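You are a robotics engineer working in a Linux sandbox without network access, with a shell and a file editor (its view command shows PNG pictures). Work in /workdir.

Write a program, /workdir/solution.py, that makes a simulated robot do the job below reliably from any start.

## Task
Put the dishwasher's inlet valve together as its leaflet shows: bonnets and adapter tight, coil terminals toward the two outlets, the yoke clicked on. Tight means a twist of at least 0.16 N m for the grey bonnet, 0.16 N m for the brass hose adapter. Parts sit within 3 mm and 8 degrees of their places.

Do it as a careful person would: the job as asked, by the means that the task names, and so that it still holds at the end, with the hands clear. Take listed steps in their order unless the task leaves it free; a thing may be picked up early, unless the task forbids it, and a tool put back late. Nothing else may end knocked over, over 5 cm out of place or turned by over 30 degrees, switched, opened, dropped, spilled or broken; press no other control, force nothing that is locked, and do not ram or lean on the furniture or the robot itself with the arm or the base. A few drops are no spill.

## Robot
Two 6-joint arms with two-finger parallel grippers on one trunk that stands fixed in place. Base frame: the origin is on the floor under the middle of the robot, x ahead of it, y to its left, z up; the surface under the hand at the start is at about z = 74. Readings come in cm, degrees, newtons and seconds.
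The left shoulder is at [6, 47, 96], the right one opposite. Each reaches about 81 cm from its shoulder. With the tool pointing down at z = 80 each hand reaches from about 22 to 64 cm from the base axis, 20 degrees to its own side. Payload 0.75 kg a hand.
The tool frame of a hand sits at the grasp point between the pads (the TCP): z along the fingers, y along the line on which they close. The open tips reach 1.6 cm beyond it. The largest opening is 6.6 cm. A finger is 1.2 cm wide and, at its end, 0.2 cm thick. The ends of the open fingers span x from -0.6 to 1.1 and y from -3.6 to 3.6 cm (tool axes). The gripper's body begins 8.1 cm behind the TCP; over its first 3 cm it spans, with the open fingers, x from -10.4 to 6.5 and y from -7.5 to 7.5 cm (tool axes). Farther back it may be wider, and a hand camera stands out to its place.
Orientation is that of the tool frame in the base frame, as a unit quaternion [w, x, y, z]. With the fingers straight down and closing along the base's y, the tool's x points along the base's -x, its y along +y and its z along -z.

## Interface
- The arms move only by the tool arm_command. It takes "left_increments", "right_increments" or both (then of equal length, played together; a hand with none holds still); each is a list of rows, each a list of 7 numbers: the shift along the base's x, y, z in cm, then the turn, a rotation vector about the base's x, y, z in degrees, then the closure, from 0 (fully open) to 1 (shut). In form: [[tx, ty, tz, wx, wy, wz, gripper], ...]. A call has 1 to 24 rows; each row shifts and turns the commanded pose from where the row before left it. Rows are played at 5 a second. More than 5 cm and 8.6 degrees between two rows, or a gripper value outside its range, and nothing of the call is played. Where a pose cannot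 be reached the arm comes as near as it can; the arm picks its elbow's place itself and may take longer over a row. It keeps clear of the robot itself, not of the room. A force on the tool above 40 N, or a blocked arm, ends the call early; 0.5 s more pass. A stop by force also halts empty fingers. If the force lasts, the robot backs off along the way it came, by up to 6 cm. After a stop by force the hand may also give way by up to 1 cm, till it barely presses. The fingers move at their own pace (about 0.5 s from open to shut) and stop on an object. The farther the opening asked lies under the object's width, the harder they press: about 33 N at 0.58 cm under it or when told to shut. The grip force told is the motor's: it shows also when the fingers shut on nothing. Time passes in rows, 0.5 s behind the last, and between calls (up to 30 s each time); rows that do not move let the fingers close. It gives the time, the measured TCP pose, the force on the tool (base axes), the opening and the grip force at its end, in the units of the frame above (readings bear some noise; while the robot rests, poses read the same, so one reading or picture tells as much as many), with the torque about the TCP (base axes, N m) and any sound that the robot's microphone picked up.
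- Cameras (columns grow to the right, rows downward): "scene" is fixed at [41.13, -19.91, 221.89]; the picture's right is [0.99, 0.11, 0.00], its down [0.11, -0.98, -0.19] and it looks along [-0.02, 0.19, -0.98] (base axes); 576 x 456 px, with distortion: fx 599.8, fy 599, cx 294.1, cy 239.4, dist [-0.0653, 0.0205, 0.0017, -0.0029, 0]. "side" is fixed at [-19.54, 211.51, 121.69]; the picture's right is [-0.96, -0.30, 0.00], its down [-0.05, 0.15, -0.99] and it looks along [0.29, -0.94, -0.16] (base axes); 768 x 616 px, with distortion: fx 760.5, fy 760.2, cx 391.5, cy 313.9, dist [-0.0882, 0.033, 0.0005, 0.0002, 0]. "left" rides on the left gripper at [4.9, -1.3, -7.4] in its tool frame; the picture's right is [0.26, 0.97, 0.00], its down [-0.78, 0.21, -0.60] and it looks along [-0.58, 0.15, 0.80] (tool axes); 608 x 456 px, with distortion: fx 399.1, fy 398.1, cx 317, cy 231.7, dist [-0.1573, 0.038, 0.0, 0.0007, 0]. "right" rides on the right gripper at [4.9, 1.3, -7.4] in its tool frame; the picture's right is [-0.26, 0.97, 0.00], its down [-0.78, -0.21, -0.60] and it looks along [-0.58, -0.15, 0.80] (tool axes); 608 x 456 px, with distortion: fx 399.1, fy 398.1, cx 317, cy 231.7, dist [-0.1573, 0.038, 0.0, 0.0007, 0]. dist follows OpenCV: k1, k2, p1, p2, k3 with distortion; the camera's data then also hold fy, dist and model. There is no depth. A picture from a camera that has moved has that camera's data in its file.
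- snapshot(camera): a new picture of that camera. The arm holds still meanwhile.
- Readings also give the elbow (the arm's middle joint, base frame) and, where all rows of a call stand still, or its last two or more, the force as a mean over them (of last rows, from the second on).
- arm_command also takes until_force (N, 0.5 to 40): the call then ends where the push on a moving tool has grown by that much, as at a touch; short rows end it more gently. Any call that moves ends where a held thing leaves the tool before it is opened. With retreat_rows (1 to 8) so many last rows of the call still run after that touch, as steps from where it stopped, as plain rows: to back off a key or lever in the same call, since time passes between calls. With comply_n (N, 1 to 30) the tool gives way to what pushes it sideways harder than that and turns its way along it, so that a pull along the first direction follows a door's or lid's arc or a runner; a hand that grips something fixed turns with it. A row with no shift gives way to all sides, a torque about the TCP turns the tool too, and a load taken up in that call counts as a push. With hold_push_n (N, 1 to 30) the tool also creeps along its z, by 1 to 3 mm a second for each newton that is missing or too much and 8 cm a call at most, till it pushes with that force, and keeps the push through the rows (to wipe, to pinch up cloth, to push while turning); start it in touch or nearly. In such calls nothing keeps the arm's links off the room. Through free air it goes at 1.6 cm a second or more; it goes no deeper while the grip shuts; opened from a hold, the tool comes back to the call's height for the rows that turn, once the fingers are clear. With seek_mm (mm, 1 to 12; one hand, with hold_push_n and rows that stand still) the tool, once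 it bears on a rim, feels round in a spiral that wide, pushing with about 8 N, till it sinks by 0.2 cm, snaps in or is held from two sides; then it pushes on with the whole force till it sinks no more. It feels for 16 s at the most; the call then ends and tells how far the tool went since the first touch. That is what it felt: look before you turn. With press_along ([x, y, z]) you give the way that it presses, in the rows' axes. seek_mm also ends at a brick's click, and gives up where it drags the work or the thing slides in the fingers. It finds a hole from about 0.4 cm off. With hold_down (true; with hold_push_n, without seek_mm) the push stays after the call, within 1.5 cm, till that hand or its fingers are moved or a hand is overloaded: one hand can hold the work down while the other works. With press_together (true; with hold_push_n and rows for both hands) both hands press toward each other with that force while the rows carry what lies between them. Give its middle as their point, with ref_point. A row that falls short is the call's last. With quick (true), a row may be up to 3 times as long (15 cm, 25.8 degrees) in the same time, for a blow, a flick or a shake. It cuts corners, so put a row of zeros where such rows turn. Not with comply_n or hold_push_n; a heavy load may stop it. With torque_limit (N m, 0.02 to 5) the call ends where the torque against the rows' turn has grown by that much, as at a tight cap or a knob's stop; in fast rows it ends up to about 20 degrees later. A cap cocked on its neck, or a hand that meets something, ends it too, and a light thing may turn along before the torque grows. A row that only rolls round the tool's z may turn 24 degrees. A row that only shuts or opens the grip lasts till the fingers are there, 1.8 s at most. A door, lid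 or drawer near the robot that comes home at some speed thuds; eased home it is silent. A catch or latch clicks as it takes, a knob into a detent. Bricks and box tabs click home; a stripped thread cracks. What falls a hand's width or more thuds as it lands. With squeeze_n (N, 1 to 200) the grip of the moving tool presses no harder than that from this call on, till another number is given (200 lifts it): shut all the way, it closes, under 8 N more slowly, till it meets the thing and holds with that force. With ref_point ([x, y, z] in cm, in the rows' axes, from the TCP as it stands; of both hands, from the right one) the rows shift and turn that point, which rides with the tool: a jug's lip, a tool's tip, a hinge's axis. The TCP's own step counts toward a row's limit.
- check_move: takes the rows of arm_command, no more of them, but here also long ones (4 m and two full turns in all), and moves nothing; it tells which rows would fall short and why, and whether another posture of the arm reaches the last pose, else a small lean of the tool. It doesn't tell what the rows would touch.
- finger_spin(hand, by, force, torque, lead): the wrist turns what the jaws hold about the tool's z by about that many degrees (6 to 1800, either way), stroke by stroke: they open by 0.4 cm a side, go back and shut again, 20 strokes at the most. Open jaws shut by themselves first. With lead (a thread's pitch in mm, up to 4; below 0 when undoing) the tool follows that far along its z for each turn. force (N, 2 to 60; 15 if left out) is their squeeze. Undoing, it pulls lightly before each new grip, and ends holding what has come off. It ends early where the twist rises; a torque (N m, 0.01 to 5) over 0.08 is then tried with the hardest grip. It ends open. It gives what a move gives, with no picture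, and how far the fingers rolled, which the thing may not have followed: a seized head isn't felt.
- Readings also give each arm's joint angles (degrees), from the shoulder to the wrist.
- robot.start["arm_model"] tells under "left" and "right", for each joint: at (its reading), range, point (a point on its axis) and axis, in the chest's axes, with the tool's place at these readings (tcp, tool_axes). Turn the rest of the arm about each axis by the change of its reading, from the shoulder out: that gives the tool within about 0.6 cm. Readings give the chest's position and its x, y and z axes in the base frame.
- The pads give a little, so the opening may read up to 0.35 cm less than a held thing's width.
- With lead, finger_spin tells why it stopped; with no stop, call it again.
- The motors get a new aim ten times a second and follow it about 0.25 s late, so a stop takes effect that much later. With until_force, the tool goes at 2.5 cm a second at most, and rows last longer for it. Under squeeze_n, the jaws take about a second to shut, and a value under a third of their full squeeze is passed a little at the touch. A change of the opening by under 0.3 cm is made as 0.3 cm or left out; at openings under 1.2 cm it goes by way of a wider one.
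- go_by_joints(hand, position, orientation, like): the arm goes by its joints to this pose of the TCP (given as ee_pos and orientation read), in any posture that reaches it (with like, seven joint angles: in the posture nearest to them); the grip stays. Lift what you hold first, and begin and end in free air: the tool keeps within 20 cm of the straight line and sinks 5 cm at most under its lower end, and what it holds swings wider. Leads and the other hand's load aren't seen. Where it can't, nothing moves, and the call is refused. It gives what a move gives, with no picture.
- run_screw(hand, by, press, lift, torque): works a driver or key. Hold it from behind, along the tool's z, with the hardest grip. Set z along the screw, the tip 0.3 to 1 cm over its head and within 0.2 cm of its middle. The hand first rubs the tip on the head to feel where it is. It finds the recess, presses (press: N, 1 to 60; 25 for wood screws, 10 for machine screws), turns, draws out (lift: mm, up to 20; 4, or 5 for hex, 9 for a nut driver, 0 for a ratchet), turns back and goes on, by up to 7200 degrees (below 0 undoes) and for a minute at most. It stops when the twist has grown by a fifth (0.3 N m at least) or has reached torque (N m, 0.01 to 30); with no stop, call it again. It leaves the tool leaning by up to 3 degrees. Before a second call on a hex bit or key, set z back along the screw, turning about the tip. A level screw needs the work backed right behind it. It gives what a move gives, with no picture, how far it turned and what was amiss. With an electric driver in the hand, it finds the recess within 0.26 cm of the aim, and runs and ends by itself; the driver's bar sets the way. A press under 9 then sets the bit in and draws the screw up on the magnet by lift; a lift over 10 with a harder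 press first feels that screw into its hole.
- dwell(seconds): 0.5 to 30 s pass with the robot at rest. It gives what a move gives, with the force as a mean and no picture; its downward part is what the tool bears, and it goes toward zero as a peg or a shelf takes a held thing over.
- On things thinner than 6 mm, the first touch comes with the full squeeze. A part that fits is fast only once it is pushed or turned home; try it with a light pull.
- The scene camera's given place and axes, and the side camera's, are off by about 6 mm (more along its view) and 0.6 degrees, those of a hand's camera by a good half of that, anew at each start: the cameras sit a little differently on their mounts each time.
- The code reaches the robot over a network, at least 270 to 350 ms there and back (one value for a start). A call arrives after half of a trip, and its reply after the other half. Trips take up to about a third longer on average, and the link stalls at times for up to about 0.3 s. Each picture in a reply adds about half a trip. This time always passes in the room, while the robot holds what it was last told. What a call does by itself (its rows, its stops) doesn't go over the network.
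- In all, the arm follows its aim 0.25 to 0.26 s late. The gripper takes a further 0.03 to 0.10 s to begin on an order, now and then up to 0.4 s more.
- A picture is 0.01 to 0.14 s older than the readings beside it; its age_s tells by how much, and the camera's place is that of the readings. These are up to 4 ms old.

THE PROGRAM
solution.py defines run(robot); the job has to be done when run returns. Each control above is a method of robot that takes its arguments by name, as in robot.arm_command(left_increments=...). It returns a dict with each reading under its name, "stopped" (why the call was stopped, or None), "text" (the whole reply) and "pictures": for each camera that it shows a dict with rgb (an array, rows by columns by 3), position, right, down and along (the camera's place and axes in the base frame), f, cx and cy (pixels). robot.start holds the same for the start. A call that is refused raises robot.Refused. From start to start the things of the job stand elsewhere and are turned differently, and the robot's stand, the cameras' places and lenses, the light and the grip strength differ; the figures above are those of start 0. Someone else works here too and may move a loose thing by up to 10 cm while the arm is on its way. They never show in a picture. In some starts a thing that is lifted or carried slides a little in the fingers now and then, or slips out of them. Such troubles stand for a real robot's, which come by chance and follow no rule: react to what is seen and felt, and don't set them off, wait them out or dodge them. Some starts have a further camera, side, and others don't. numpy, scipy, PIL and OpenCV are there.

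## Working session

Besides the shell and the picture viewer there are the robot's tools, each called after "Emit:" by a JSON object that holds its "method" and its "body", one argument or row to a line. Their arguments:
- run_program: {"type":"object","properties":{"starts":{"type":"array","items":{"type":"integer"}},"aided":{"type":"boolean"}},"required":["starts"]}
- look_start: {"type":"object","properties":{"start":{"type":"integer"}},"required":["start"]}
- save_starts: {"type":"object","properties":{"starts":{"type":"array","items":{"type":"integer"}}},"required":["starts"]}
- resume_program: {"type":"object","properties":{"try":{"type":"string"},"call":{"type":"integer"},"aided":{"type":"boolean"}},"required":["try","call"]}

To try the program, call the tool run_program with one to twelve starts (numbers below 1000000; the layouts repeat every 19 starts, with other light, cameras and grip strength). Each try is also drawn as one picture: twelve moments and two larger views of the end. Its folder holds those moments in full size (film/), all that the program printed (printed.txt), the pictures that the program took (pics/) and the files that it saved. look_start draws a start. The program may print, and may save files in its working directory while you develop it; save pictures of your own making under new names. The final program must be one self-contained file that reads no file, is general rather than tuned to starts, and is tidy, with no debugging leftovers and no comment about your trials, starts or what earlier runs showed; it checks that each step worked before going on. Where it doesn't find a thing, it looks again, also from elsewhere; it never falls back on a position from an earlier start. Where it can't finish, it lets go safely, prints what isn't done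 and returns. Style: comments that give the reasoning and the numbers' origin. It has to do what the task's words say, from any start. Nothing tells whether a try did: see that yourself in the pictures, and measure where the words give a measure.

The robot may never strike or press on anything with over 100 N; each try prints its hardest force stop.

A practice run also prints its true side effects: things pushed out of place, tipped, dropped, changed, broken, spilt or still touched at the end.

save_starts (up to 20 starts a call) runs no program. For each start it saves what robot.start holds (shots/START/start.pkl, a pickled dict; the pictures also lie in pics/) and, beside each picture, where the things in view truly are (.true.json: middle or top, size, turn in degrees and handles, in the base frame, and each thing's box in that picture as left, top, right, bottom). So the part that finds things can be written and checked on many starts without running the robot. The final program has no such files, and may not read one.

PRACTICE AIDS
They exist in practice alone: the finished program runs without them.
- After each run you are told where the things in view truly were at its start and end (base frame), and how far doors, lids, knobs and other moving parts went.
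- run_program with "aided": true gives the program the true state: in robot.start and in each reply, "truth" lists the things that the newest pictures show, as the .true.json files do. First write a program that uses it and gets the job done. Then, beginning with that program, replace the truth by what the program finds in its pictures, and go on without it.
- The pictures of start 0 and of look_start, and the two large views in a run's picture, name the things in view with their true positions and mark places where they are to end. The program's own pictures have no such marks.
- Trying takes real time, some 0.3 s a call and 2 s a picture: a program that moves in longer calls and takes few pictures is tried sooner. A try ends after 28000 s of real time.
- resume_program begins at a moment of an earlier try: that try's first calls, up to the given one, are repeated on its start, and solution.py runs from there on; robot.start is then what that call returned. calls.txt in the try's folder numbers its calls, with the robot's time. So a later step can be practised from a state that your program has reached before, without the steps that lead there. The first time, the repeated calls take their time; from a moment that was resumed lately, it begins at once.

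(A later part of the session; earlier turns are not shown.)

```bash
cd /workdir; cat src/b_vision.py src/c_belief.py
```

```text
# ----------------------------------------------------------------------------
# Edge models, and how they are matched to a picture
# ----------------------------------------------------------------------------
class Shape:
    """Sampled edges of a thing, with the solids that hide them."""

    SKIN = 0.03  # solids are shrunk by this much, so that they don't hide their own edges

    def __init__(self, spacing=0.25):
        self.spacing = spacing
        self.creases = []  # point, tangent, weight
        self.walls = []    # point on the axis, axis, radius, slope, weight
        self.tubes = []    # foot, axis, length, bore radius, outer radius
        self.blocks = []   # rows of (outward normal, offset)
        self.hulls = []    # points that span each solid

    def _count(self, length, least):
        return max(least, int(length / self.spacing + 0.5))

    def ring(self, radius, z, at=np.eye(4), weight=1.0):
        count = self._count(2 * np.pi * radius, 12)
        for a in np.arange(count) * 360 / count:
            out = toward(a)
            self.creases.append(np.r_[apply(at, radius * out + z * Z), at[:3, :3] @ np.cross(Z, out), weight])

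    def line(self, a, b, at=np.eye(4), weight=1.0):
        a, b = apply(at, [a, b])
        count = self._count(norm(b - a) / 1.5, 2)
        for s in (np.arange(count) + 0.5) / count:
            self.creases.append(np.r_[a + s * (b - a), unit(b - a), weight])

    def wall(self, r0, z0, r1, z1, at=np.eye(4), weight=1.0):
        """A cone or cylinder, of which the two outlines are seen."""
        count = self._count(z1 - z0, 2)
        for s in (np.arange(count) + 0.5) / count:
            self.walls.append(np.r_[apply(at, (z0 + s * (z1 - z0)) * Z), at[:3, 2],
                                    r0 + s * (r1 - r0), (r1 - r0) / (z1 - z0), weight])

    def tube(self, bore, radius, z0, z1, at=np.eye(4)):
        self.tubes.append(np.r_[apply(at, (z0 + self.SKIN) * Z), at[:3, 2], z1 - z0 - 2 * self.SKIN,
                                bore + self.SKIN if bore else 0.0, radius - self.SKIN])
        self.hulls.append(apply(at, [radius * toward(a) + z * Z for a in range(0, 360, 30) for z in (z0, z1)]))

    def lathe(self, profile, bore=0.0, at=np.eye(4)):
        """A turned solid from rows of (radius, z, weight of the rim there), with a bore right through."""
        for radius, z, weight in profile:
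            if weight:
                self.ring(radius, z, at, weight)
        for (r0, z0, _), (r1, z1, _) in zip(profile, profile[1:]):
            if z1 - z0 > 0.25 and r0 == r1:
                self.wall(r0, z0, r1, z1, at)
            if z1 - z0 > 2 * self.SKIN:
                self.tube(bore, min(r0, r1), z0, z1, at)

    def block(self, low, high):
        self.frustum(*((low[0], high[0], low[1], high[1], z) for z in (low[2], high[2])))

    def frustum(self, near, far):
        """A solid between two level rectangles, each given as (x0, x1, y0, y1, z)."""
        corners = np.array([[(r[i], r[j], r[4]) for i, j in ((0, 2), (1, 2), (1, 3), (0, 3))] for r in (near, far)])
        faces = [*corners[:, :3], *([corners[0, i - 1], corners[0, i], corners[1, i]] for i in range(4))]
        rows = []
        for a, b, c in faces:
            normal = unit(np.cross(b - a, c - a))
            normal *= np.sign(normal @ (a - corners.mean((0, 1))))
            rows.append(np.r_[normal, normal @ a - self.SKIN])
        self.blocks.append(np.array(rows))
        # Points all over it, since the corners of a large one may lie outside a picture.
        grid = np.linspace(corners[0], corners[1], 9)
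        grid = np.linspace(grid[:, :2], grid[:, :1:-1], 9)
        self.hulls.append(np.linspace(grid[:, :, 0], grid[:, :, 1], 5).reshape(-1, 3))

    def frame(self, low, high, z, at=np.eye(4), weight=1.0, corner=0.0):
        """The four sides of a level rectangle."""
        for y in (low[1], high[1]):
            self.line((low[0] + corner, y, z), (high[0] - corner, y, z), at, weight)
        for x in (low[0], high[0]):
            self.line((x, low[1] + corner, z), (x, high[1] - corner, z), at, weight)

    def box(self, low, high, weight=1.0, corner=0.0, foot=True):
        """A box; a rounded edge is drawn where its bulge lies, 0.3 radii inside the sharp one."""
        low, high = np.add(low, 0.3 * corner), np.subtract(high, 0.3 * corner)
        self.block(low, high)
        for z in (low[2], high[2])[0 if foot else 1:]:
            self.frame(low, high, z, weight=weight, corner=corner)
        for x in (low[0], high[0]):
            for y in (low[1], high[1]):
                self.line((x, y, low[2] + corner), (x, y, high[2] - corner), weight=weight)

    def done(self):
        self.creases = np.reshape(self.creases, (-1, 7))
        self.walls = np.reshape(self.walls, (-1, 9))
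        self.tubes = np.reshape(self.tubes, (-1, 9))
        self.blocks = np.reshape(self.blocks, (-1, 6, 4))
        return self

    def edges(self, eye):
        """Points, tangents and weights of all edges, for an eye given in the shape's frame."""
        centre, axis, (radius, slope, weight) = self.walls[:, :3], self.walls[:, 3:6], self.walls[:, 6:].T
        height = np.sum((eye - centre) * axis, 1)
        out = eye - centre - height[:, None] * axis
        distance = np.linalg.norm(out, axis=1) + 1e-9
        out /= distance[:, None]
        cos = (radius + slope * height) / distance
        sin = np.sqrt(np.clip(1 - cos ** 2, 0, 1))
        rows = [self.creases]
        for side in (-1, 1):
            spoke = cos[:, None] * out + side * sin[:, None] * np.cross(axis, out)
            rows.append(np.c_[centre + radius[:, None] * spoke, axis + slope[:, None] * spoke, weight * (sin > 0)])
        rows = np.concatenate(rows)
        return rows[:, :3], rows[:, 3:6], rows[:, 6]

    def distance(self, points):
        """How far each point is from the solids (below 0: within one)."""
        result = np.full(len(points), np.inf)
        if len(self.tubes):
            axis, (length, bore, radius) = self.tubes[:, 3:6], self.tubes[:, 6:].T
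            out = points[:, None] - self.tubes[:, :3]
            z = np.sum(out * axis, 2)
            r = np.sqrt(np.maximum(np.sum(out * out, 2) - z * z, 0))
            gaps = np.stack([np.maximum(r - radius, np.where(bore > 0, bore - r, -np.inf)),
                             np.maximum(-z, z - length)], -1)
            result = self._beyond(gaps)
        if len(self.blocks):
            gaps = np.einsum("pk,bfk->pbf", points, self.blocks[..., :3]) - self.blocks[..., 3]
            result = np.minimum(result, self._beyond(gaps))
        return result - self.SKIN

    @staticmethod
    def _beyond(gaps):
        return (np.linalg.norm(gaps.clip(min=0), axis=2) + gaps.max(2).clip(max=0)).min(1)

    def hides(self, eye, points):
        """Which of the points lie behind or within one of the solids."""
        rays = points - eye
        hidden = np.zeros(len(points), bool)
        if len(self.tubes):
            axis, (length, bore, radius) = self.tubes[:, 3:6], self.tubes[:, 6:].T
            start = eye - self.tubes[:, :3]
            z0, dz = np.sum(start * axis, 1), rays @ axis.T + 1e-9
            a = np.sum(rays ** 2, 1)[:, None] - dz ** 2 + 1e-9
            b = (rays @ start.T - z0 * dz) / a
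            c = b * b - (np.sum(start ** 2, 1) - z0 ** 2) / a
            outer, inner = (np.sqrt(np.maximum(c + r ** 2 / a, 0)) for r in (radius, bore))
            enter = np.maximum(np.maximum(np.minimum(-z0 / dz, (length - z0) / dz), -b - outer), 0)
            leave = np.minimum(np.minimum(np.maximum(-z0 / dz, (length - z0) / dz), outer - b), 1)
            hidden |= np.any((leave > enter + 1e-6) & ((enter < -b - inner) | (leave > inner - b)), 1)
        if len(self.blocks):
            normals = self.blocks[..., :3]
            speed = (rays @ normals.reshape(-1, 3).T).reshape(len(points), len(normals), 6) + 1e-9
            cut = (self.blocks[..., 3] - normals @ eye) / speed
            hidden |= np.any(np.where(speed > 0, cut, 1).min(2).clip(max=1)
                             > np.where(speed < 0, cut, 0).max(2).clip(min=0), 1)
        return hidden


def direction_bins(normals):
    """Which of a picture's eight edge maps each normal belongs to."""
    return np.round(np.arctan2(normals[..., 1], normals[..., 0]) * 8 / np.pi).astype(int) % 8


class Picture:
    """A camera picture with its lens."""

    def __init__(self, data):
        self.rgb = np.ascontiguousarray(data["rgb"])
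        self.height, self.width = self.rgb.shape[:2]
        self.focal = np.array([data["f"], data.get("fy", data["f"])])
        self.centre = np.array([data["cx"], data["cy"]])
        self.dist = np.array(data.get("dist", np.zeros(5)), float)
        self.given = pose(data["position"], Rotation.from_matrix(
            np.c_[data["right"], data["down"], data["along"]]).as_matrix())

    @functools.lru_cache(maxsize=5)  # many pictures are kept, but few are worked on at a time
    def gradients(self):
        """Gradients to the right and downward in three planes, as multiples of the picture's grain."""
        # Brightness and two colour differences; shadows leave no edge in the latter, so they count more.
        mix = np.array([[0.33, 0.34, 0.33], [0.8, -0.8, 0.0], [0.4, 0.4, -0.8]], np.float32)
        planes = cv2.GaussianBlur(cv2.transform(self.rgb.astype(np.float32), mix), (0, 0), 0.7)
        planes[..., 1:] = cv2.GaussianBlur(planes[..., 1:], (0, 0), 0.7)
        du, dv = (cv2.Scharr(planes, -1, k, 1 - k, scale=1 / 32) for k in (1, 0))
        # Most of a picture is plain, so the median gradient measures the grain.
        grain = float(np.median(np.linalg.norm(du[::3, ::3], axis=2))) + 0.15
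        return du / grain, dv / grain

    def project(self, points):
        """Pixels of points given in the camera's frame."""
        points = np.asarray(points, float)
        xy = np.clip(points[..., :2] / np.maximum(points[..., 2:], 0.1), -1.5, 1.5)
        x, y = xy[..., 0], xy[..., 1]
        k1, k2, p1, p2, k3 = self.dist
        r2 = x * x + y * y
        scale = 1 + r2 * (k1 + r2 * (k2 + r2 * k3))
        return self.centre + self.focal * np.stack([x * scale + 2 * p1 * x * y + p2 * (r2 + 2 * x * x),
                                                    y * scale + 2 * p2 * x * y + p1 * (r2 + 2 * y * y)], -1)

    def rays(self, pixels):
        pixels = np.asarray(pixels, float)
        rays = np.concatenate([(pixels - self.centre) / self.focal, np.ones(pixels.shape[:-1] + (1,))], -1)
        for _ in range(10):
            rays[..., :2] += (pixels - self.project(rays)) / self.focal
        return rays

    def indices(self, points):
        """Rows and columns of points given in the camera's frame."""
        pixels = self.project(points).astype(int)
        return pixels[..., 1].clip(0, self.height - 1), pixels[..., 0].clip(0, self.width - 1)

    def inside(self, pixels, margin=3):
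        return np.all((pixels > margin) & (pixels < (self.width - 1 - margin, self.height - 1 - margin)), -1)

    @staticmethod
    def sample(image, pixels):
        return cv2.remap(image, pixels.astype(np.float32), None, cv2.INTER_LINEAR, borderMode=cv2.BORDER_REPLICATE)

    def strength(self, pixels, normals):
        """How strong an edge with the given normal is at each pixel (one row of pixels to a normal)."""
        along = normals[:, None, ::-1] * (1, -1)
        du, dv = (sum(self.sample(g, pixels + k * along) for k in (-1.2, 0, 1.2)) / 3 for g in self.gradients())
        nu, nv = normals[:, None, :1], normals[:, None, 1:]
        across, askew = np.sum((du * nu + dv * nv) ** 2, 2), np.sum((du * nv - dv * nu) ** 2, 2)
        return np.sqrt(np.maximum(across - 2 * askew, 0))

    def nearest_edges(self, pixels, normals, reach):
        """For each pixel the offset along its normal to the likeliest edge, and that edge's quality (0 to 1)."""
        pitch = 0.5 if reach < 5 else 1.0
        offsets = np.arange(-reach - pitch, reach + 1.5 * pitch, pitch)
        s = self.strength(pixels[:, None] + offsets[:, None] * normals[:, None], normals)
        before, here, after = s[:, :-2], s[:, 1:-1], s[:, 2:]
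        merit = ((here > before) & (here >= after)) * np.sqrt(np.clip(here - 2, 0, 30))
        merit *= np.exp(-(offsets[1:-1] / reach) ** 2)
        rows, best = np.arange(len(s)), merit.argmax(1)
        before, here, after = before[rows, best], here[rows, best], after[rows, best]
        fine = (after - before) / np.maximum(4 * here - 2 * before - 2 * after, 1e-6)
        return offsets[best + 1] + pitch * fine.clip(-1, 1), (merit[rows, best] > 0) * np.clip((here - 2) / 4, 0, 1)

    @functools.lru_cache(maxsize=8)
    def edge_maps(self):
        """For each of eight normal directions, how near to a clear edge of that direction each pixel is (0 to 255)."""
        du, dv = self.gradients()
        uu, uv, vv = (np.sum(a * b, 2) for a, b in ((du, du), (du, dv), (dv, dv)))
        maps = []
        for angle in np.arange(8) * 22.5:
            c, s, _ = toward(angle)
            across = np.float32(c * c) * uu + np.float32(2 * c * s) * uv + np.float32(s * s) * vv
            level = np.sqrt(np.maximum(across - 5 * (uu + vv - across), 0))
            level = cv2.dilate(np.clip(level / 4 - 0.5, 0, 1), np.ones((3, 3)))
            maps.append((255 * cv2.GaussianBlur(level, (0, 0), 1.0)).astype(np.uint8))
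        return np.array(maps)

    def any_edge(self):
        return self.edge_maps().max(0)

    def best_shifts(self, pixels, normals, weights, reach, stride=1):
        """The mean match of an outline for each shift of up to `reach` strides (rows, columns).

        With longer strides, the edges are thickened to suit.
        """
        pixels, span = np.round(pixels).astype(int), 2 * reach * stride + 1
        low, size = pixels.min(0), np.ptp(pixels, axis=0) + span
        crop = np.c_[np.eye(2), reach * stride - low]
        pen = np.ones((2 * stride - 1,) * 2)
        maps = [cv2.dilate(cv2.warpAffine(edges, crop, tuple(size), flags=cv2.INTER_NEAREST), pen)
                for edges in self.edge_maps()]
        total = np.zeros((2 * reach + 1,) * 2, np.float32)
        for (u, v), k, weight in zip(pixels - low, direction_bins(normals), weights):
            total += np.float32(weight) * maps[k][v:v + span:stride, u:u + span:stride]
        return total / (255 * weights.sum())

    def painted(self, colour):
        """Which pixels have a colour, given as ranges of hue, saturation and brightness (that of the table is 1)."""
        hsv = cv2.cvtColor(cv2.blur(self.rgb, (3, 3)).astype(np.float32), cv2.COLOR_RGB2HSV)
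        hsv[..., 0] = (hsv[..., 0] + 30) % 360 - 30
        hsv[..., 2] /= np.median(hsv[:self.height // 2:4, ::4, 2])
        return cv2.inRange(hsv, *np.transpose(colour).astype(float)) > 0

    def outline(self, shape, place, others=()):
        """The visible edge points of a shape at `place` in the camera's frame.

        `others` lists (shape, place) of what may stand in front. Returns the points' indices, the points
        in the shape's frame, their pixels, their normals in the picture and their weights.
        """
        eye = inv(place)[:3, 3]
        points, tangents, weights = shape.edges(eye)
        seen = apply(place, points)
        pixels = self.project(seen)
        keep = np.flatnonzero(self.inside(pixels) & (seen[:, 2] > 1) & (weights > 0))
        for other, other_place in [(shape, place), *others]:
            if len(keep):
                back = inv(other_place)
                keep = keep[~other.hides(back[:3, 3], apply(back, seen[keep]))]
        along = self.project(seen[keep] + 0.01 * tangents[keep] @ place[:3, :3].T) - pixels[keep]
        normals = along[:, ::-1] * (1, -1) / (np.linalg.norm(along, axis=1, keepdims=True) + 1e-9)
        return keep, points[keep], pixels[keep], normals, weights[keep]

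    def share(self, mask, kind, place, others):
        """The share of a part's surface, just within its visible edges, that lies on a mask."""
        points = self.outline(kind.shape, place, others)[1]
        return mask[self.indices(apply(place, 0.8 * points + 0.2 * kind.middle))].sum() / (len(points) + 1)

    def slopes(self, place, points, normals):
        """Pixels moved along the normals for each cm and degree that the shape moves in its own frame."""
        seen = apply(place, points)
        base = self.project(seen)
        by_shift = np.stack([np.sum((self.project(seen + 0.01 * axis) - base) * normals, 1) * 100
                             for axis in place[:3, :3].T], 1)
        return np.c_[by_shift, np.radians(np.cross(points, by_shift))]


def robust(residuals, scale):
    """Tukey's weights."""
    return np.clip(1 - (residuals / scale) ** 2, 0, 1) ** 2


def rough_match(picture, shape, place, cov, others):
    """The likeliest change of a place that is too vague for the nearest edges to be the right ones.

    The outline is slid about as a whole, for a few values of what else changes it most (as a rule its turn).
    """
    _, points, _, normals, _ = picture.outline(shape, place, others)
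    middle = np.tile(points.mean(0), (2, 1))
    gain, slopes = picture.slopes(place, middle, np.eye(2)), picture.slopes(place, points, normals)
    scatter = gain @ cov @ gain.T + np.eye(2)
    by_shift = cov @ gain.T @ inv(scatter)
    remaining = cov - by_shift @ gain @ cov
    root = np.linalg.cholesky(remaining + 1e-8 * np.eye(6))
    _, sizes, modes = np.linalg.svd(slopes @ root, full_matrices=False)
    mode, count = root @ modes[0], min(int(1.2 * sizes[0] / np.sqrt(len(points))), 20)
    reach = int(min(3 * np.sqrt(scatter.diagonal().max()) + 2, 90))
    shifts = np.stack(np.meshgrid(*[np.arange(-reach, reach + 1)] * 2), -1)
    unlikely = np.sum(shifts @ inv(scatter) * shifts, 2)
    best = (-np.inf, np.zeros(6), np.zeros(2))
    for sigmas in np.arange(-count, count + 1) * 2.5 / (count + 0.5):
        _, _, pixels, normals, weights = picture.outline(shape, place @ step(sigmas * mode), others)
        if len(pixels) < 8:
            continue
        merit = picture.best_shifts(pixels, normals, weights, reach) - 0.006 * (unlikely + sigmas ** 2)
        if merit.max() > best[0]:
            best = (merit.max(), sigmas * mode, shifts.reshape(-1, 2)[merit.argmax()])
    _, change, moved = best
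    aim = picture.project(apply(place @ step(change), middle[0])) + moved
    for _ in range(3):
        change = change + by_shift @ (aim - picture.project(apply(place @ step(change), middle[0])))
    return change


def reading_noise(place):
    """Covariance that the unsteadiness of a camera's read pose (0.15 mm, 0.04 degrees) gives to a place seen."""
    carry = adjoint(inv(place))
    return carry @ np.diag(np.square([0.015] * 3 + [0.04] * 3)) @ carry.T


# place: in the camera's frame. support: the share of the visible outline that lies on edges.
# in_view: the visible share of the outline. points: how many of its points that is.
Match = collections.namedtuple("Match", "place information support in_view points")


def match(picture, shape, place, cov, others=()):
    """Fits a shape to a picture, from a first guess of its place in the camera's frame with covariance `cov`."""
    eye = inv(place)[:3, 3]
    points, _, weights = shape.edges(eye)
    free = min(weights[~shape.hides(eye, points)].sum(), 150)  # of a large thing, a part is as good as all
    _, points, pixels, normals, weights = picture.outline(shape, place, others)
    if len(points) < 8:
        return Match(place, np.zeros((6, 6)), 0.0, 0.0, 0.0)
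    slopes = picture.slopes(place, points, normals)
    doubt = np.sqrt(np.sum(slopes @ cov * slopes, 1))
    change = rough_match(picture, shape, place, cov, others) if doubt.max() > 2 else np.zeros(6)
    for reach in [r for r in (8, 6, 4.5, 3.5) if r < doubt.max()] + [2.5, 2, 2]:
        here = place @ step(change)
        _, points, pixels, normals, weights = picture.outline(shape, here, others)
        if len(points) < 8:
            return Match(place, np.zeros((6, 6)), 0.0, 0.0, 0.0)
        offsets, quality = picture.nearest_edges(pixels, normals, reach)
        slopes = picture.slopes(here, points, normals)
        wanted = offsets + slopes @ change
        for scale in (1.5, 1.0, 0.7, 0.6):
            # An edge is good to a third of the reach, or 0.7 pixels in the last rounds.
            trust = weights * quality * robust(wanted - slopes @ change, scale * reach) / (reach / 3) ** 2
            information = slopes.T @ (slopes * trust[:, None])
            change = cov @ np.linalg.solve(np.eye(6) + information @ cov, slopes.T @ (trust * wanted))
    support = np.sum(weights * quality * robust(wanted - slopes @ change, 2.0)) / weights.sum()
    # Errors of the model and of shading are shared by neighbouring points: count them as 20 at the most.
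    information *= min(1.0, 20 / max(support * weights.sum(), 1))
    information = np.linalg.solve(np.eye(6) + information @ reading_noise(place), information)
    return Match(place @ step(change), information, support, weights.sum() / max(free, 1e-6), weights.sum())


# ----------------------------------------------------------------------------
# One Kalman filter holds the errors of both arms and the poses of all things.
# Each picture thus calibrates the arm while it places the things in view.
# ----------------------------------------------------------------------------
class Belief:
    def __init__(self):
        self.links = []
        self.cov = np.zeros((0, 0))

    def add(self, link, sigma):
        """Makes room for a link's six unknowns and returns their place in the state."""
        self.links.append(link)
        self.cov = np.pad(self.cov, (0, 6))
        self.cov[-6:, -6:] = np.diag(np.square(sigma))
        return slice(len(self.cov) - 6, len(self.cov))

    def relation(self, link, reference):
        """A link's pose in the reference's frame (None: the base frame), and its slopes by the state."""
        place, slopes = link.chain()
        if reference is not None:
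            origin, origin_slopes = reference.chain()
            place = inv(origin) @ place
            slopes = slopes - adjoint(inv(place)) @ origin_slopes
        return place, slopes

    def spread(self, link, reference):
        slopes = self.relation(link, reference)[1]
        return slopes @ self.cov @ slopes.T

    def surprise(self, link, reference, measured, information):
        """By how many standard deviations a measured pose differs from the expected one."""
        place, slopes = self.relation(link, reference)
        error = six(inv(place) @ measured)
        weight = np.linalg.solve(np.eye(6) + information @ slopes @ self.cov @ slopes.T, information)
        return float(np.sqrt(abs(error @ weight @ error)))

    def update(self, link, reference, measured, information):
        place, slopes = self.relation(link, reference)
        cross = self.cov @ slopes.T
        gain = cross @ np.linalg.solve(np.eye(6) + information @ slopes @ cross, information)
        change = gain @ six(inv(place) @ measured)
        self.cov -= gain @ cross.T
        self.cov = (self.cov + self.cov.T) / 2
        for each in self.links:
            each.correct(change[each.index])


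class Link:
    """An uncertain pose, fixed to a parent link or (None) to the base frame."""

    def __init__(self, belief, parent, local, sigma):
        self.belief, self.parent, self.local = belief, parent, local
        self.index = belief.add(self, sigma)

    def correct(self, change):
        self.local = self.local @ step(change)

    def parent_chain(self):
        return self.parent.chain() if self.parent else (np.eye(4), np.zeros((6, len(self.belief.cov))))

    def chain(self):
        """The pose in the base frame, and how it moves in its own axes with each number of the state."""
        origin, slopes = self.parent_chain()
        slopes = adjoint(inv(self.local)) @ slopes
        slopes[:, self.index] += np.eye(6)
        return origin @ self.local, slopes

    @property
    def pose(self):
        return self.parent.pose @ self.local if self.parent else self.local

    def attach(self, parent):
        """Hands the link over to another parent without moving it."""
        self.local, slopes = self.belief.relation(self, parent)
        self.parent = parent
        cov = self.belief.cov
        cov[self.index] = slopes @ cov
        cov[:, self.index] = cov @ slopes.T

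    @property
    def pivot(self):
        """The point in the parent's frame about which the link is apt to turn."""
        return self.local[:3, 3]

    def in_own_axes(self, sigma, pivot=None):
        """The covariance of errors that are given along the parent's axes, about a pivot."""
        axes = adjoint(inv(self.local) @ pose(self.pivot if pivot is None else pivot))
        return axes @ np.diag(np.square(sigma)) @ axes.T

    def loosen(self, sigma, pivot=None):
        self.belief.cov[self.index, self.index] += self.in_own_axes(sigma, pivot)

    def reset(self, parent, local, sigma):
        self.parent, self.local = parent, local
        self.belief.cov[self.index] = self.belief.cov[:, self.index] = 0
        self.loosen(sigma)
```

```bash
cd /workdir; cat src/e_parts.py
```

```text
# ----------------------------------------------------------------------------
# The parts, as measured in calibrated hand-camera pictures. A part's frame has
# its origin under its middle and z up as it stands in the valve. The body's
# origin lies between the two seats, with the outlets toward -y.
# ----------------------------------------------------------------------------
INLET, SEATS = (0.0, 5.4), ((-3.0, 0.0), (3.0, 0.0))
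LEAFLET_WIDTH = 42.0
PLATE_TOP, SEAT_FLOOR, SEAT_RIM, INLET_RIM = 0.3, 2.83, 3.4, 5.0


def body_shape():
    s = Shape()
    s.block((-6.2, -2.6, 0), (6.2, 7.4, PLATE_TOP))
    s.frame((-6.2, -2.6), (6.2, 7.4), PLATE_TOP)
    s.block((-3, -1.07, 0), (3, 1.07, 1.86))
    s.block((-0.97, 0, 0), (0.97, 5.4, 1.87))
    for side, seat in zip((-1, 1), SEATS):
        for y in (-1.4, 6.0):
            s.ring(0.275, PLATE_TOP, shift(5.2 * side, y))
        s.line((-3, 1.07 * side, 1.86), (3, 1.07 * side, 1.86), weight=0.5)
        s.line((0.97 * side, 1.07, 1.87), (0.97 * side, 5.4, 1.87), weight=0.5)
        at = shift(*seat)
        s.lathe([(1.79, PLATE_TOP, 1), (1.79, 2.2, 0), (1.6, SEAT_FLOOR, 0)], at=at)
        s.tube(1.28, 1.6, SEAT_FLOOR - 0.1, SEAT_RIM, at)
        s.wall(1.72, 2.5, 1.72, 3.3, at)
        s.ring(1.6, SEAT_RIM, at)
        s.ring(1.28, SEAT_RIM, at)
        s.ring(0.385, SEAT_FLOOR, at, weight=2)
        s.lathe([(0.6, 1.8, 0), (0.6, 3.4, 0), (0.55, 4.4, 0), (0.5, 4.71, 1)], at=at @ shift(z=1.23) @ turn(90 * X))
    at = shift(*INLET)
    s.lathe([(1.44, PLATE_TOP, 1), (1.44, 2.5, 0)], at=at)
    s.tube(1.01, 1.26, 2.4, INLET_RIM, at)
    s.wall(1.33, 3.8, 1.33, 4.9, at)
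    s.ring(1.26, INLET_RIM, at)
    s.ring(1.01, INLET_RIM, at)
    return s.done()


def restrictor_shape():
    s = Shape(0.15)
    s.lathe([(0.95, 0.08, 1), (0.95, 1.21, 1)])
    s.ring(0.235, 1.31, weight=2)
    return s.done()


def strainer_shape():
    s = Shape(0.15)
    s.lathe([(0.96, 0.08, 1), (0.96, 2.0, 1)])
    s.ring(0.735, 2.0)
    return s.done()


def adapter_shape():
    s = Shape(0.2)
    s.lathe([(1.72, 0.1, 1), (1.72, 2.13, 0.5)], bore=1.36)
    s.lathe([(1.55, 1.9, 0), (1.55, 2.15, 0), (1.55, 2.5, 1), (0.69, 2.9, 0), (0.69, 3.85, 0.5)])
    s.ring(0.55, 3.85)
    s.ring(1.36, 0.0)
    return s.done()


def diaphragm_shape():
    s = Shape(0.15)
    s.lathe([(1.2, 0.1, 0), (1.2, 0.15, 1), (1.2, 0.2, 0)])
    s.tube(0, 1.1, 0, 0.3)
    s.tube(0, 0.94, 0, 0.6)
    s.lathe([(0.945, 0.4, 1), (0.945, 1.6, 1)], bore=0.66)
    s.ring(0.66, 1.6)
    return s.done()


def plunger_shape():
    s = Shape(0.15)
    # The polished wall mirrors the table and often fades into it; the spring on top always glints.
    for radius, z0, z1, wall, rims in ((0.595, 0.08, 3.15, 0.3, (0.3, 0.1)), (0.33, 3.2, 3.92, 1.5, (0, 2))):
        s.tube(0, radius, z0, z1)
        s.wall(radius, z0, radius, z1, weight=wall)
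        for z, weight in zip((z0, z1), rims):
            s.ring(radius, z, weight=weight)
    return s.done()


def bonnet_shape():
    s = Shape(0.2)
    s.lathe([(2.115, 0.05, 1), (2.115, 1.95, 1)], bore=1.73)
    s.ring(1.73, 0.0)
    s.tube(0.7, 2.115, 1.3, 1.95)
    s.lathe([(0.945, 2.0, 0.3), (0.945, 5.9, 1)])
    return s.done()


def coil_shape():
    s = Shape(0.2)
    s.box((-1.82, -1.82, 0), (1.82, 1.82, 3), corner=0.16)
    s.box((-1.11, -2.34, 1.3), (1.11, -1.7, 2.6), 0.5, 0.16)
    for side in (-1, 1):
        s.ring(1.035, 1.5 + 1.5 * side)
        # The terminals count most: but for them, a coil looks the same from the front and the back.
        x = 0.58 * side
        s.block((x - 0.04, -3.3, 1.69), (x + 0.04, -2.3, 2.29))
        s.line((x, -3.3, 1.69), (x, -3.3, 2.29), weight=5)
        for z in (1.69, 2.29):
            s.line((x, -2.5, z), (x, -3.3, z), weight=2.5)
        for y in (-1.1, 1.1):
            s.line((1.81 * side, y, 0.1), (1.81 * side, y, 2.9))
    return s.done()


def yoke_shape():
    s = Shape(0.2)
    s.box((-4.72, -1.5, 0), (4.72, 1.5, 0.78), corner=0.05)
    s.box((-1.09, -0.97, 0.78), (1.09, 0.97, 1.95), 0.5, 0.15, foot=False)
    for seat in SEATS:
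        s.ring(1.02, 0.78, shift(*seat))
        s.ring(1.02, 0.0, shift(*seat))
    return s.done()


def block_shape():
    s = Shape(0.3)
    s.box((-4.03, -1.82, 0), (4.03, 1.82, 1.62), corner=0.1)
    for x in (-2.2, 2.2):
        s.ring(0.68, 1.62, shift(x))
    return s.done()


def leaflet_shape(width):
    """The leaflet on its stand, from the middle of its foot line; it leans back along x."""
    s = Shape()
    s.frustum((-0.5, 20, -width / 2, width / 2, 0), (13, 15, -width / 2, width / 2, 27))
    return s.done()


# Ranges of hue, saturation and brightness, wide enough for the cameras' colour casts and for shade.
GREY = ((-30, 330), (0, 0.33), (0.3, 9))
COLOURS = {"diaphragm": ((-12, 15), (0.45, 1), (0, 9)), "orange coil": ((16, 33), (0.55, 1), (0, 9)),
           "plunger block": ((22, 39), (0.22, 0.68), (0.3, 9)), "adapter": ((33, 50), (0.62, 1), (0, 9)),
           "strainer": ((35, 58), (0.38, 1), (0, 9)), "restrictor": ((100, 150), (0.28, 1), (0, 9)),
           "blue coil": ((200, 235), (0.38, 1), (0, 9)), "yoke": ((-30, 330), (0, 0.45), (0, 0.62))}


class Kind:
    """A kind of part.

    grips: where the fingers may take it, as (point, closing axis or None for any radius, width); the first
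    is the one for fitting it. pinches: the same as a last resort, to get it out of a corner.
    rests: how else than upright it can lie, as (rotation vector, moves to right it).
    turns: how many turns about z look alike. lean: the tilt from which it safely rocks back upright when let go
    (half of what tips it). squeeze: newtons, light for thin plastic and rubber. screws: the height and the width
    of the grip for screwing it, and the newtons to press it with. slant: how far from its axis the fingers may point
    as they fit it. sunk: how deep it sits in a bore in which the fingertips couldn't open.
    least_support: the share of its outline that shows even in poor light.
    """

    def __init__(self, name, shape, grips=(), pinches=(), rests=(), turns=1, lean=0, squeeze=25, screws=None, slant=45,
                 sunk=0.0, least_support=0.38):
        self.name, self.shape, self.grips, self.pinches = name, shape, grips, pinches
        self.colour, self.slant, self.sunk = COLOURS.get(name, GREY), 0 if screws else slant, sunk
        self.lean, self.squeeze, self.screws, self.least_support = lean, squeeze, screws, least_support
        self.round = turns > 2
        self.spins = np.array([turn(360 / turns * k * Z) for k in range(turns)])
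        self.points = shape.creases[:, :3]
        self.middle = (self.points.min(0) + self.points.max(0)) / 2
        self.size = np.linalg.norm(self.points, axis=1).max()
        self.radius = np.linalg.norm(self.points - self.middle, axis=1).max()
        self.rests = [(self.standing(turn(vector)), moves) for vector, moves in [(0 * Z, 0), *rests]]

    def next_up(self, moves):
        """The part's own direction that should point up after the next of so many moves."""
        return next(rest[2, :3] for rest, left in self.rests if left == moves - 1)

    def standing(self, tilt):
        """The part at a tilt, with its middle over the origin and its lowest point at z = 0."""
        tilted = tilt @ pose(-self.middle)
        return shift(z=-min(apply(tilted, self.points)[:, 2].min(), tilted[2, 3])) @ tilted


def round_kind(name, shape, grips, pinches, rests, **traits):
    return Kind(name, shape, [((0, 0, z), None, width) for z, width in grips], pinches,
                [(tilt * Y, 1 + (tilt == 180)) for tilt in rests], 24, **traits)


def by_wall(bore, radius, z):
    return (0, (bore + radius) / 2, z), Y, radius - bore


def by_ends(height, x=0.0, y=0.0):
    return (x, y, height / 2), Z, height


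def coil_kind(name):
    # At the edge of the reach the hand must point away from the shoulder; it may then have to take two corners.
    pinches = [*(((0, 0, 2.0), toward(angle), 5.0) for angle in (45, 135)),
               by_ends(3.0, 1.3), by_ends(3.0, -1.3), by_ends(3.0, y=-1.3), ((0, -2.1, 1.95), X, 2.22),
               *(((0, y, z), X, 3.62) for y in (-1.2, 1.2) for z in (0.6, 2.4)),
               *(((x, 0, 1.5), Y, 3.62) for x in (-1.6, 1.6))]
    return Kind(name, coil_shape(), [((0, 0, 2.0), X, 3.62), by_ends(3.0, y=1.2)], pinches,
                [(-90 * X, 1), (180 * X, 2), (90 * Y, 2), (-90 * Y, 2)], lean=15)


BODY = Kind("valve body", body_shape(), [((*INLET, 4.0), toward(a), 2.66) for a in (90, 45, 135, 0)], squeeze=200)
RESTRICTOR = round_kind("restrictor", restrictor_shape(), [(1.1, 1.9), (0.65, 1.9)], [by_ends(1.3)], (90, 180),
                        lean=20, squeeze=12, slant=30)
STRAINER = round_kind("strainer", strainer_shape(), [(1.55, 1.92), (1.0, 1.92)], [by_ends(2.0, 0.5)], (90, 180),
                      lean=15, squeeze=12)
ADAPTER = round_kind("adapter", adapter_shape(), [(1.4, 3.44)],
                     [((0, 0, 3.4), Y, 1.38), by_wall(1.36, 1.72, 0.4), ((0, 0, 0.6), Y, 3.44)], (90,),
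                     lean=15, screws=(1.5, 3.44, 12))
DIAPHRAGM = round_kind("diaphragm", diaphragm_shape(), [(1.2, 1.89), (0.15, 2.4)], [by_ends(1.6, 0.5)], (100, 180),
                       lean=20, squeeze=12, sunk=SEAT_RIM - SEAT_FLOOR)
PLUNGER = round_kind("plunger", plunger_shape(), [(2.4, 1.19), (1.6, 1.19)],
                     [((0, 0, 0.6), Y, 1.19), ((0, 0, 3.0), Y, 1.19)], (90,), squeeze=15, least_support=0.27)
BONNET = round_kind("bonnet", bonnet_shape(), [(4.3, 1.91), (3.3, 1.91), (1.1, 4.26)],
                    [by_wall(1.73, 2.115, 0.4), ((0, 0, 5.4), Y, 1.91)], (107,), lean=20, screws=(2.65, 1.91, 15))
BLUE_COIL, ORANGE_COIL = coil_kind("blue coil"), coil_kind("orange coil")
YOKE = Kind("yoke", yoke_shape(),
            [((0, 0, 1.5), Y, 1.94), ((0, 0, 1.5), X, 2.18), ((0, 0, 0.39), Y, 3.0), by_ends(0.78, 3.0, 0.9)],
            [((4.0, 0, 0.39), Y, 3.0), by_ends(0.78, 3.0, -0.9)],
            [(180 * X, 2), (90 * Y, 1), (90 * X, 1), (114 * X, 1)], 2, 15)
BLOCK = Kind("plunger block", block_shape(), turns=2)


class Seat:
    """A part's place in the valve. Heights are those of the part's underside over the table.

    gates: the heights just above each edge that it has to pass, where the hand takes aim. mouth: the last of
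    these edges. free: where it is let go, or where its thread begins. home: where it ends.
    """

    def __init__(self, kind, at, gates, mouth, free, home):
        self.kind, self.at, self.gates, self.mouth, self.free, self.home = kind, at, gates, mouth, free, home
        self.part, self.turned, self.done = None, 0.0, False

    def take_in(self, part, body):
        """Declares a part that has just been let go to be in this seat."""
        self.part, self.turned = part, 0.0
        part.lodge(body, shift(*self.at, self.free if self.kind.screws else self.home))

    def entered(self, place):
        """Whether a held part is past the mouth; one that tips on a rim lets the hand sink aside or too deep."""
        return (self.home - 0.3 < place[2, 3] < self.mouth - 0.13 and norm(place[:2, 3] - self.at) < 0.4
                and angle_between(place[:3, 2], Z) < 12)

    def holds(self, place):
        """Whether a part at a place in the body is in this seat, well within the 3 mm and 8 degrees allowed.

        What is still to be screwed or pressed home need only be past the mouth.
        """
        top = self.mouth - 0.13 if self.kind.screws or self.kind is YOKE else self.home + 0.3
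        askew = np.abs(wrap(heading(place[:3, 0]), 360 / len(self.kind.spins))) * (not self.kind.round)
        return (norm(place[:2, 3] - self.at) < 0.25 and place[2, 3] < top
                and angle_between(place[:3, 2], Z) < 6 and askew < 5)


def leaflet_steps():
    """The steps in the leaflet's order. Seen from the outlets, it has the blue coil on the left."""
    return [Seat(RESTRICTOR, INLET, [5.55], INLET_RIM, 4.55, 2.6),
            Seat(STRAINER, INLET, [5.55], INLET_RIM, 4.15, 3.9),
            Seat(ADAPTER, INLET, [6.45], INLET_RIM, 4.8, 4.0),
            *(Seat(DIAPHRAGM, at, [3.95], SEAT_RIM, 2.9, 2.8) for at in SEATS),
            *(Seat(PLUNGER, at, [4.95], 4.15, 3.65, 3.6) for at in SEATS),
            *(Seat(BONNET, at, [8.15, 5.8], 3.5, 3.2, 2.6) for at in SEATS),
            *(Seat(kind, at, [9.2], 8.6, 4.75, 4.6) for kind, at in zip((BLUE_COIL, ORANGE_COIL), SEATS)),
            Seat(YOKE, (0.0, 0.0), [9.2], 8.6, 7.7, 7.6)]
```

```bash
cd /workdir; cat src/g_bench.py
```

```text
# ----------------------------------------------------------------------------
# What stands on the bench, and keeping track of it
# ----------------------------------------------------------------------------
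TABLE = 74.0
PLATFORM = (18.5, 84.5)  # x of its front and z of its top, each with the arm's own margin of 1.3 cm
DOWN = turn(180 * Y)
LEAFLET_NEAREST = 54.0   # x; it stands behind the parts, at the edge of the reach
ANY_LEAFLET = (leaflet_shape(200), shift(LEAFLET_NEAREST, 0, TABLE))


class Thing(Link):
    def __init__(self, belief, kind):
        super().__init__(belief, None, shift(40, 5, TABLE), np.zeros(6))
        self.kind, self.shape = kind, kind.shape
        self.lost, self.seen = True, False
        self.known = False  # whether it has ever been found
        self.haunts = []  # poses from which it had to be moved, as it couldn't be fitted from there

    def put(self, place, doubt):
        """Declares the thing to be resting on the table, within about `doubt` cm of a place."""
        self.reset(None, place, self.rest_sigma(doubt, place))
        self.lost, self.known = False, True

    def lodge(self, body, place):
        """Declares the thing to be in or on the valve, at a place in the body's frame."""
        self.parent, self.lost, self.seen, self.known = body, False, False, True
        self.reset(body, place, self.slack())

    def rest_sigma(self, doubt, place):
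        spins = not self.kind.round or abs(place[2, 2]) < 0.9
        level = (0.01, 0.1, 0.1) if self.kind is BODY else (0.025, 0.4, 0.4)
        return np.array([doubt, doubt, *level, min(doubt * 40 / self.kind.size, 8) if spins else 0.1])

    def slack(self):
        """How it is apt to stray unnoticed, in its parent's axes: in the hand, in the valve or on the table."""
        if isinstance(self.parent, Tool):
            return np.array([0.06, 0.01, 0.1, 0.5, 2.5, 0.5])
        if self.parent:
            return np.array([0.04, 0.04, 0.1, 1, 1, 0.1 if self.kind.round else 2])
        return self.rest_sigma(0.1, self.local)

    @property
    def pivot(self):
        return PAD if isinstance(self.parent, Tool) else apply(self.local, self.kind.middle)

    @property
    def middle(self):
        return apply(self.pose, self.kind.middle)


class Shot:
    """A picture with the readings that go with it, so that it can be used again once the arm is known better."""

    def __init__(self, arm):
        self.arm, self.picture = arm, arm.snapshot()
        self.joints, self.width = arm.joints, arm.width

    def chain(self):
        """The camera's chain as it stood then; with this, a shot can serve the filter as a reference."""
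        tool = self.arm.tool
        now, tool.joints = tool.joints, self.joints
        result = self.arm.camera.chain()
        tool.joints = now
        return result

    @property
    def camera(self):
        return self.arm.tool.frames(self.joints)[-1] @ self.arm.camera.local

    def pixels(self, points):
        return self.picture.project(apply(inv(self.camera), points))

    def on_level(self, pixel, z):
        camera = self.camera
        ray = camera[:3, :3] @ self.picture.rays(pixel)
        return camera[:3, 3] + ray * (z - camera[2, 3]) / ray[2]

    def in_front(self, solids):
        """The fingers and other solids (shape, place), in the camera's frame."""
        back = inv(self.camera)
        return [(finger_shape(round(self.width, 1)), inv(self.arm.camera.local))] + [
            (shape, back @ place) for shape, place in solids]

    def faces(self, points):
        """Which points are near enough, and seen steeply enough, for things there to be made out."""
        camera = self.camera
        rays = points - camera[:3, 3]
        distance = np.linalg.norm(rays, axis=-1)
        return (distance < 45) & (-rays[..., 2] > 0.6 * distance) & (rays @ camera[:3, 2] > 0.6 * distance)

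    def sees(self, points, solids=(), margin=3):
        """Which points are in the picture and not hidden."""
        local = apply(inv(self.camera), points)
        seen = (local[..., 2] > 1) & self.picture.inside(self.picture.project(local), margin)
        for shape, place in self.in_front(solids):
            seen[seen] = ~shape.hides(inv(place)[:3, 3], apply(inv(place), local[seen]))
        return seen


class Bench:
    def __init__(self, robot):
        self.belief = Belief()
        self.arms = {name: Arm(robot, name, self.belief) for name in SHOULDERS}
        # In the order of searching: what is plain to see comes first and is then masked.
        self.things = [Thing(self.belief, kind) for kind in (
            BODY, ORANGE_COIL, BLUE_COIL, ADAPTER, STRAINER, RESTRICTOR, DIAPHRAGM, DIAPHRAGM, BLOCK, YOKE,
            BONNET, BONNET, PLUNGER, PLUNGER)]
        self.body = self.things[0]
        self.leaflets = []  # (shape, place)

    @property
    def present(self):
        return [thing for thing in self.things if not thing.lost and not (thing.parent is self.body and self.body.lost)]

    @property
    def clock(self):
        return max(arm.reply["t"] for arm in self.arms.values())

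    @property
    def carrier(self):
        return next((arm for arm in self.arms.values() if arm.held), None)

    def nearest_arm(self, point):
        return min(self.arms.values(), key=lambda arm: norm(arm.shoulder - point))

    def by_valve(self, thing):
        return norm((thing.middle - self.body.middle)[:2]) < 10

    def solids(self, thing=None):
        """Shapes and places of all that may hide a thing."""
        return [(other.shape, other.pose) for other in self.present if other is not thing]

    def measure(self, shot, thing, slack):
        """Matches a thing near its expected place, allowing it to have strayed by `slack` (sigmas in its parent)."""
        place = self.belief.relation(thing, shot)[0]
        cov = 2 * self.belief.spread(thing, shot) + thing.in_own_axes(slack) + reading_noise(place)
        return match(shot.picture, thing.shape, place, cov, shot.in_front(self.solids(thing)))

    def colour_fits(self, shot, part, place):
        """Whether a part in the valve shows its colour; a grey one has to hide the red of the diaphragm instead."""
        grey = part.kind.colour is GREY
        painted = shot.picture.painted(DIAPHRAGM.colour if grey else part.kind.colour)
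        share = shot.picture.share(painted, part.kind, place, shot.in_front(self.solids(part)))
        return share < 0.25 if grey else share > 0.3  # steel mirrors a little red, and glare bleaches up to half

    def check(self, shot, thing):
        """Corrects a thing's place by a picture. True if it is there, False if it isn't, None if it can't be told."""
        slack = strayed = thing.slack()
        expected = self.belief.relation(thing, shot)[0]
        seen = self.measure(shot, thing, slack)
        if seen.in_view < 0.2:
            return None
        # What is in the hand can't be mistaken for anything else, so it is sought farther afield.
        for factor in (5, 14) if thing is shot.arm.held else (5,):
            if seen.support < 0.62:
                wider = self.measure(shot, thing, factor * slack)
                # Among many places one may fit by chance, so a long jump takes stronger evidence.
                short = factor == 5 and norm((wider.place - expected)[:3, 3]) < 0.85
                if wider.support > seen.support + (0.12 if short else 0.25):
                    seen, strayed = wider, 0.6 * factor * slack
        # In the valve, the rims around a seat lend support even to a part that isn't there.
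        if not (seen.support > 0.42 and self.colour_fits(shot, thing, seen.place) if thing.parent is self.body
                else seen.support > thing.kind.least_support):
            return None if seen.in_view < 0.45 else False
        if self.belief.surprise(thing, shot, seen.place, seen.information) > 3.5:
            thing.loosen(2 * strayed)
        self.belief.update(thing, shot, seen.place, seen.information)
        thing.seen = True
        return True

    def expect(self, shot, *focus):
        """Corrects the places of some things by a picture; each has to be about where it should."""
        for thing in focus:
            if not thing.lost and self.check(shot, thing) is False:
                thing.lost = True
                raise Trouble(f"the {thing.kind.name} isn't where it should be")

    def look(self, arm, *focus):
        self.expect(Shot(arm), *focus)

    def frontier(self, points):
        """How far each point is from the robot's own platform and from the leaflets, or from where they may stand."""
        platform = np.linalg.norm((points[:, ::2] - PLATFORM).clip(min=0), axis=1)
        return np.min([platform, *(shape.distance(apply(inv(place), points))
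                                   for shape, place in self.leaflets or [ANY_LEAFLET])], 0)

    def gap(self, points, ignore=()):
        """The least distance of some points from the leaflet and the things."""
        least = self.frontier(points).min()
        for thing in self.present:
            if thing not in ignore:
                local = apply(inv(thing.pose), points)
                local = local[np.linalg.norm(local, axis=1) < thing.kind.size + 3]
                if len(local):
                    least = min(least, thing.shape.distance(local).min())
        return least

    def clearance(self, tool, width, held=None):
        """The least distance of a hand, and of what it holds, from the table, the leaflet and the things."""
        points = hand_points(round(float(width), 1))
        if held is not None:
            points = np.r_[points, apply(held.local, held.kind.points[::3])]
        points = apply(tool, points)
        return min(points[:, 2].min() - TABLE, self.gap(points, [held]))

    def route(self, arm, goal):
        """Corners of a path, in joint angles, over whatever stands between a hand and a pose; None if there is none."""
        start, last = arm.pose, arm.tool.joints_for(goal)
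        if joint_room(last) < 0:
            return None
        ends = [(tool[:3, 3], self.clearance(tool, arm.width, arm.held)) for tool in (start, goal)]
        for rise, inward in ((0, 0), (1.5, 0), (3, 0), (5, 0), (5, 2), (8, 0), (8, 3), (12, 4), (17, 6), (12, 12)):
            # Drawing the hand in keeps it within reach and off the leaflet.
            over = [pose(rise * Z - inward * toward(heading(tool[:3, 3] - arm.shoulder))) @ tool
                    for tool in (start, goal)]
            corners = [arm.joints, *np.clip(arm.tool.joints_for(np.array(over)), JOINT_LOW, JOINT_HIGH), last]
            tools = (arm.tool.frames(joints)[-1] for joints in arm.paced(corners, 1.5))
            # 2 cm covers the sag of the arm; near its ends a path needn't be clearer than they are.
            if all(self.clearance(tool, arm.width, arm.held)
                   >= min(2.0, *(gap - 0.2 + 0.3 * norm(tool[:2, 3] - end[:2]) for end, gap in ends))
                   for tool in tools):
                return corners
        return None

    def travel(self, arm, goal):
        corners = self.route(arm, goal)
        if corners is None:
            raise NoWay(f"the {arm.name} arm has no clear way")
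        arm.follow(arm.paced(corners, 2.2 if arm.held else 3.2))
        # What the arm's model misses changes with its posture.
        arm.tool.base.loosen((0.01, 0.01, 0.01, 0.02, 0.02, 0.02))

    def face(self, arm, point, distance=18.0, earlier=()):
        """Takes a hand's camera to where it looks down on a point, if it can from another side than `earlier`.

        Returns the direction in which the camera then stands from the point.
        """
        spot = apply(arm.camera.local, distance * unit((0, -0.2, 1)))  # in the picture, just above the fingers
        outward = pose(point) @ turn(heading(point - arm.shoulder) * Z)
        tools = np.array([outward @ turn(-tilt * Y) @ DOWN @ turn(roll * Z) @ pose(-spot)
                          for tilt in (-15, 0, 15, 30, 45) for roll in range(0, 360, 30)])
        joints = arm.tool.joints_for(tools)
        sides = ((tools @ arm.camera.local)[:, :3, 3] - point) / distance
        # A slanting view shows a thing's height as well as its place.
        costs = 0.1 * np.abs(joints - arm.joints).sum(1) + 200 * np.abs(sides[:, 2] - sides[:, 2].clip(0.8, 0.9))
        costs += sum(100 * (0.7 - np.linalg.norm(sides - side, axis=1)).clip(min=0) for side in earlier)
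        width = arm.width if arm.held else WIDEST
        for index, in cheapest(np.where(joint_room(joints) > 3, costs, np.inf)):
            if self.clearance(tools[index], width, arm.held) > 2 and self.route(arm, tools[index]):
                self.travel(arm, tools[index])
                if arm.closure and not arm.held:
                    arm.open(width)
                return sides[index]
        raise NoWay(f"the {arm.name} hand has nowhere to look from")

    def park(self, busy=None):
        """Sends the arms, but for a busy one, to their own sides."""
        for arm in self.arms.values():
            if arm is not busy and norm((arm.pose - parking(arm))[:3, 3]) > 6:
                self.travel(arm, parking(arm))


def parking(arm):
    return pose(arm.shoulder * (0, 1.07, 0) + (32, 0, 102)) @ DOWN
```

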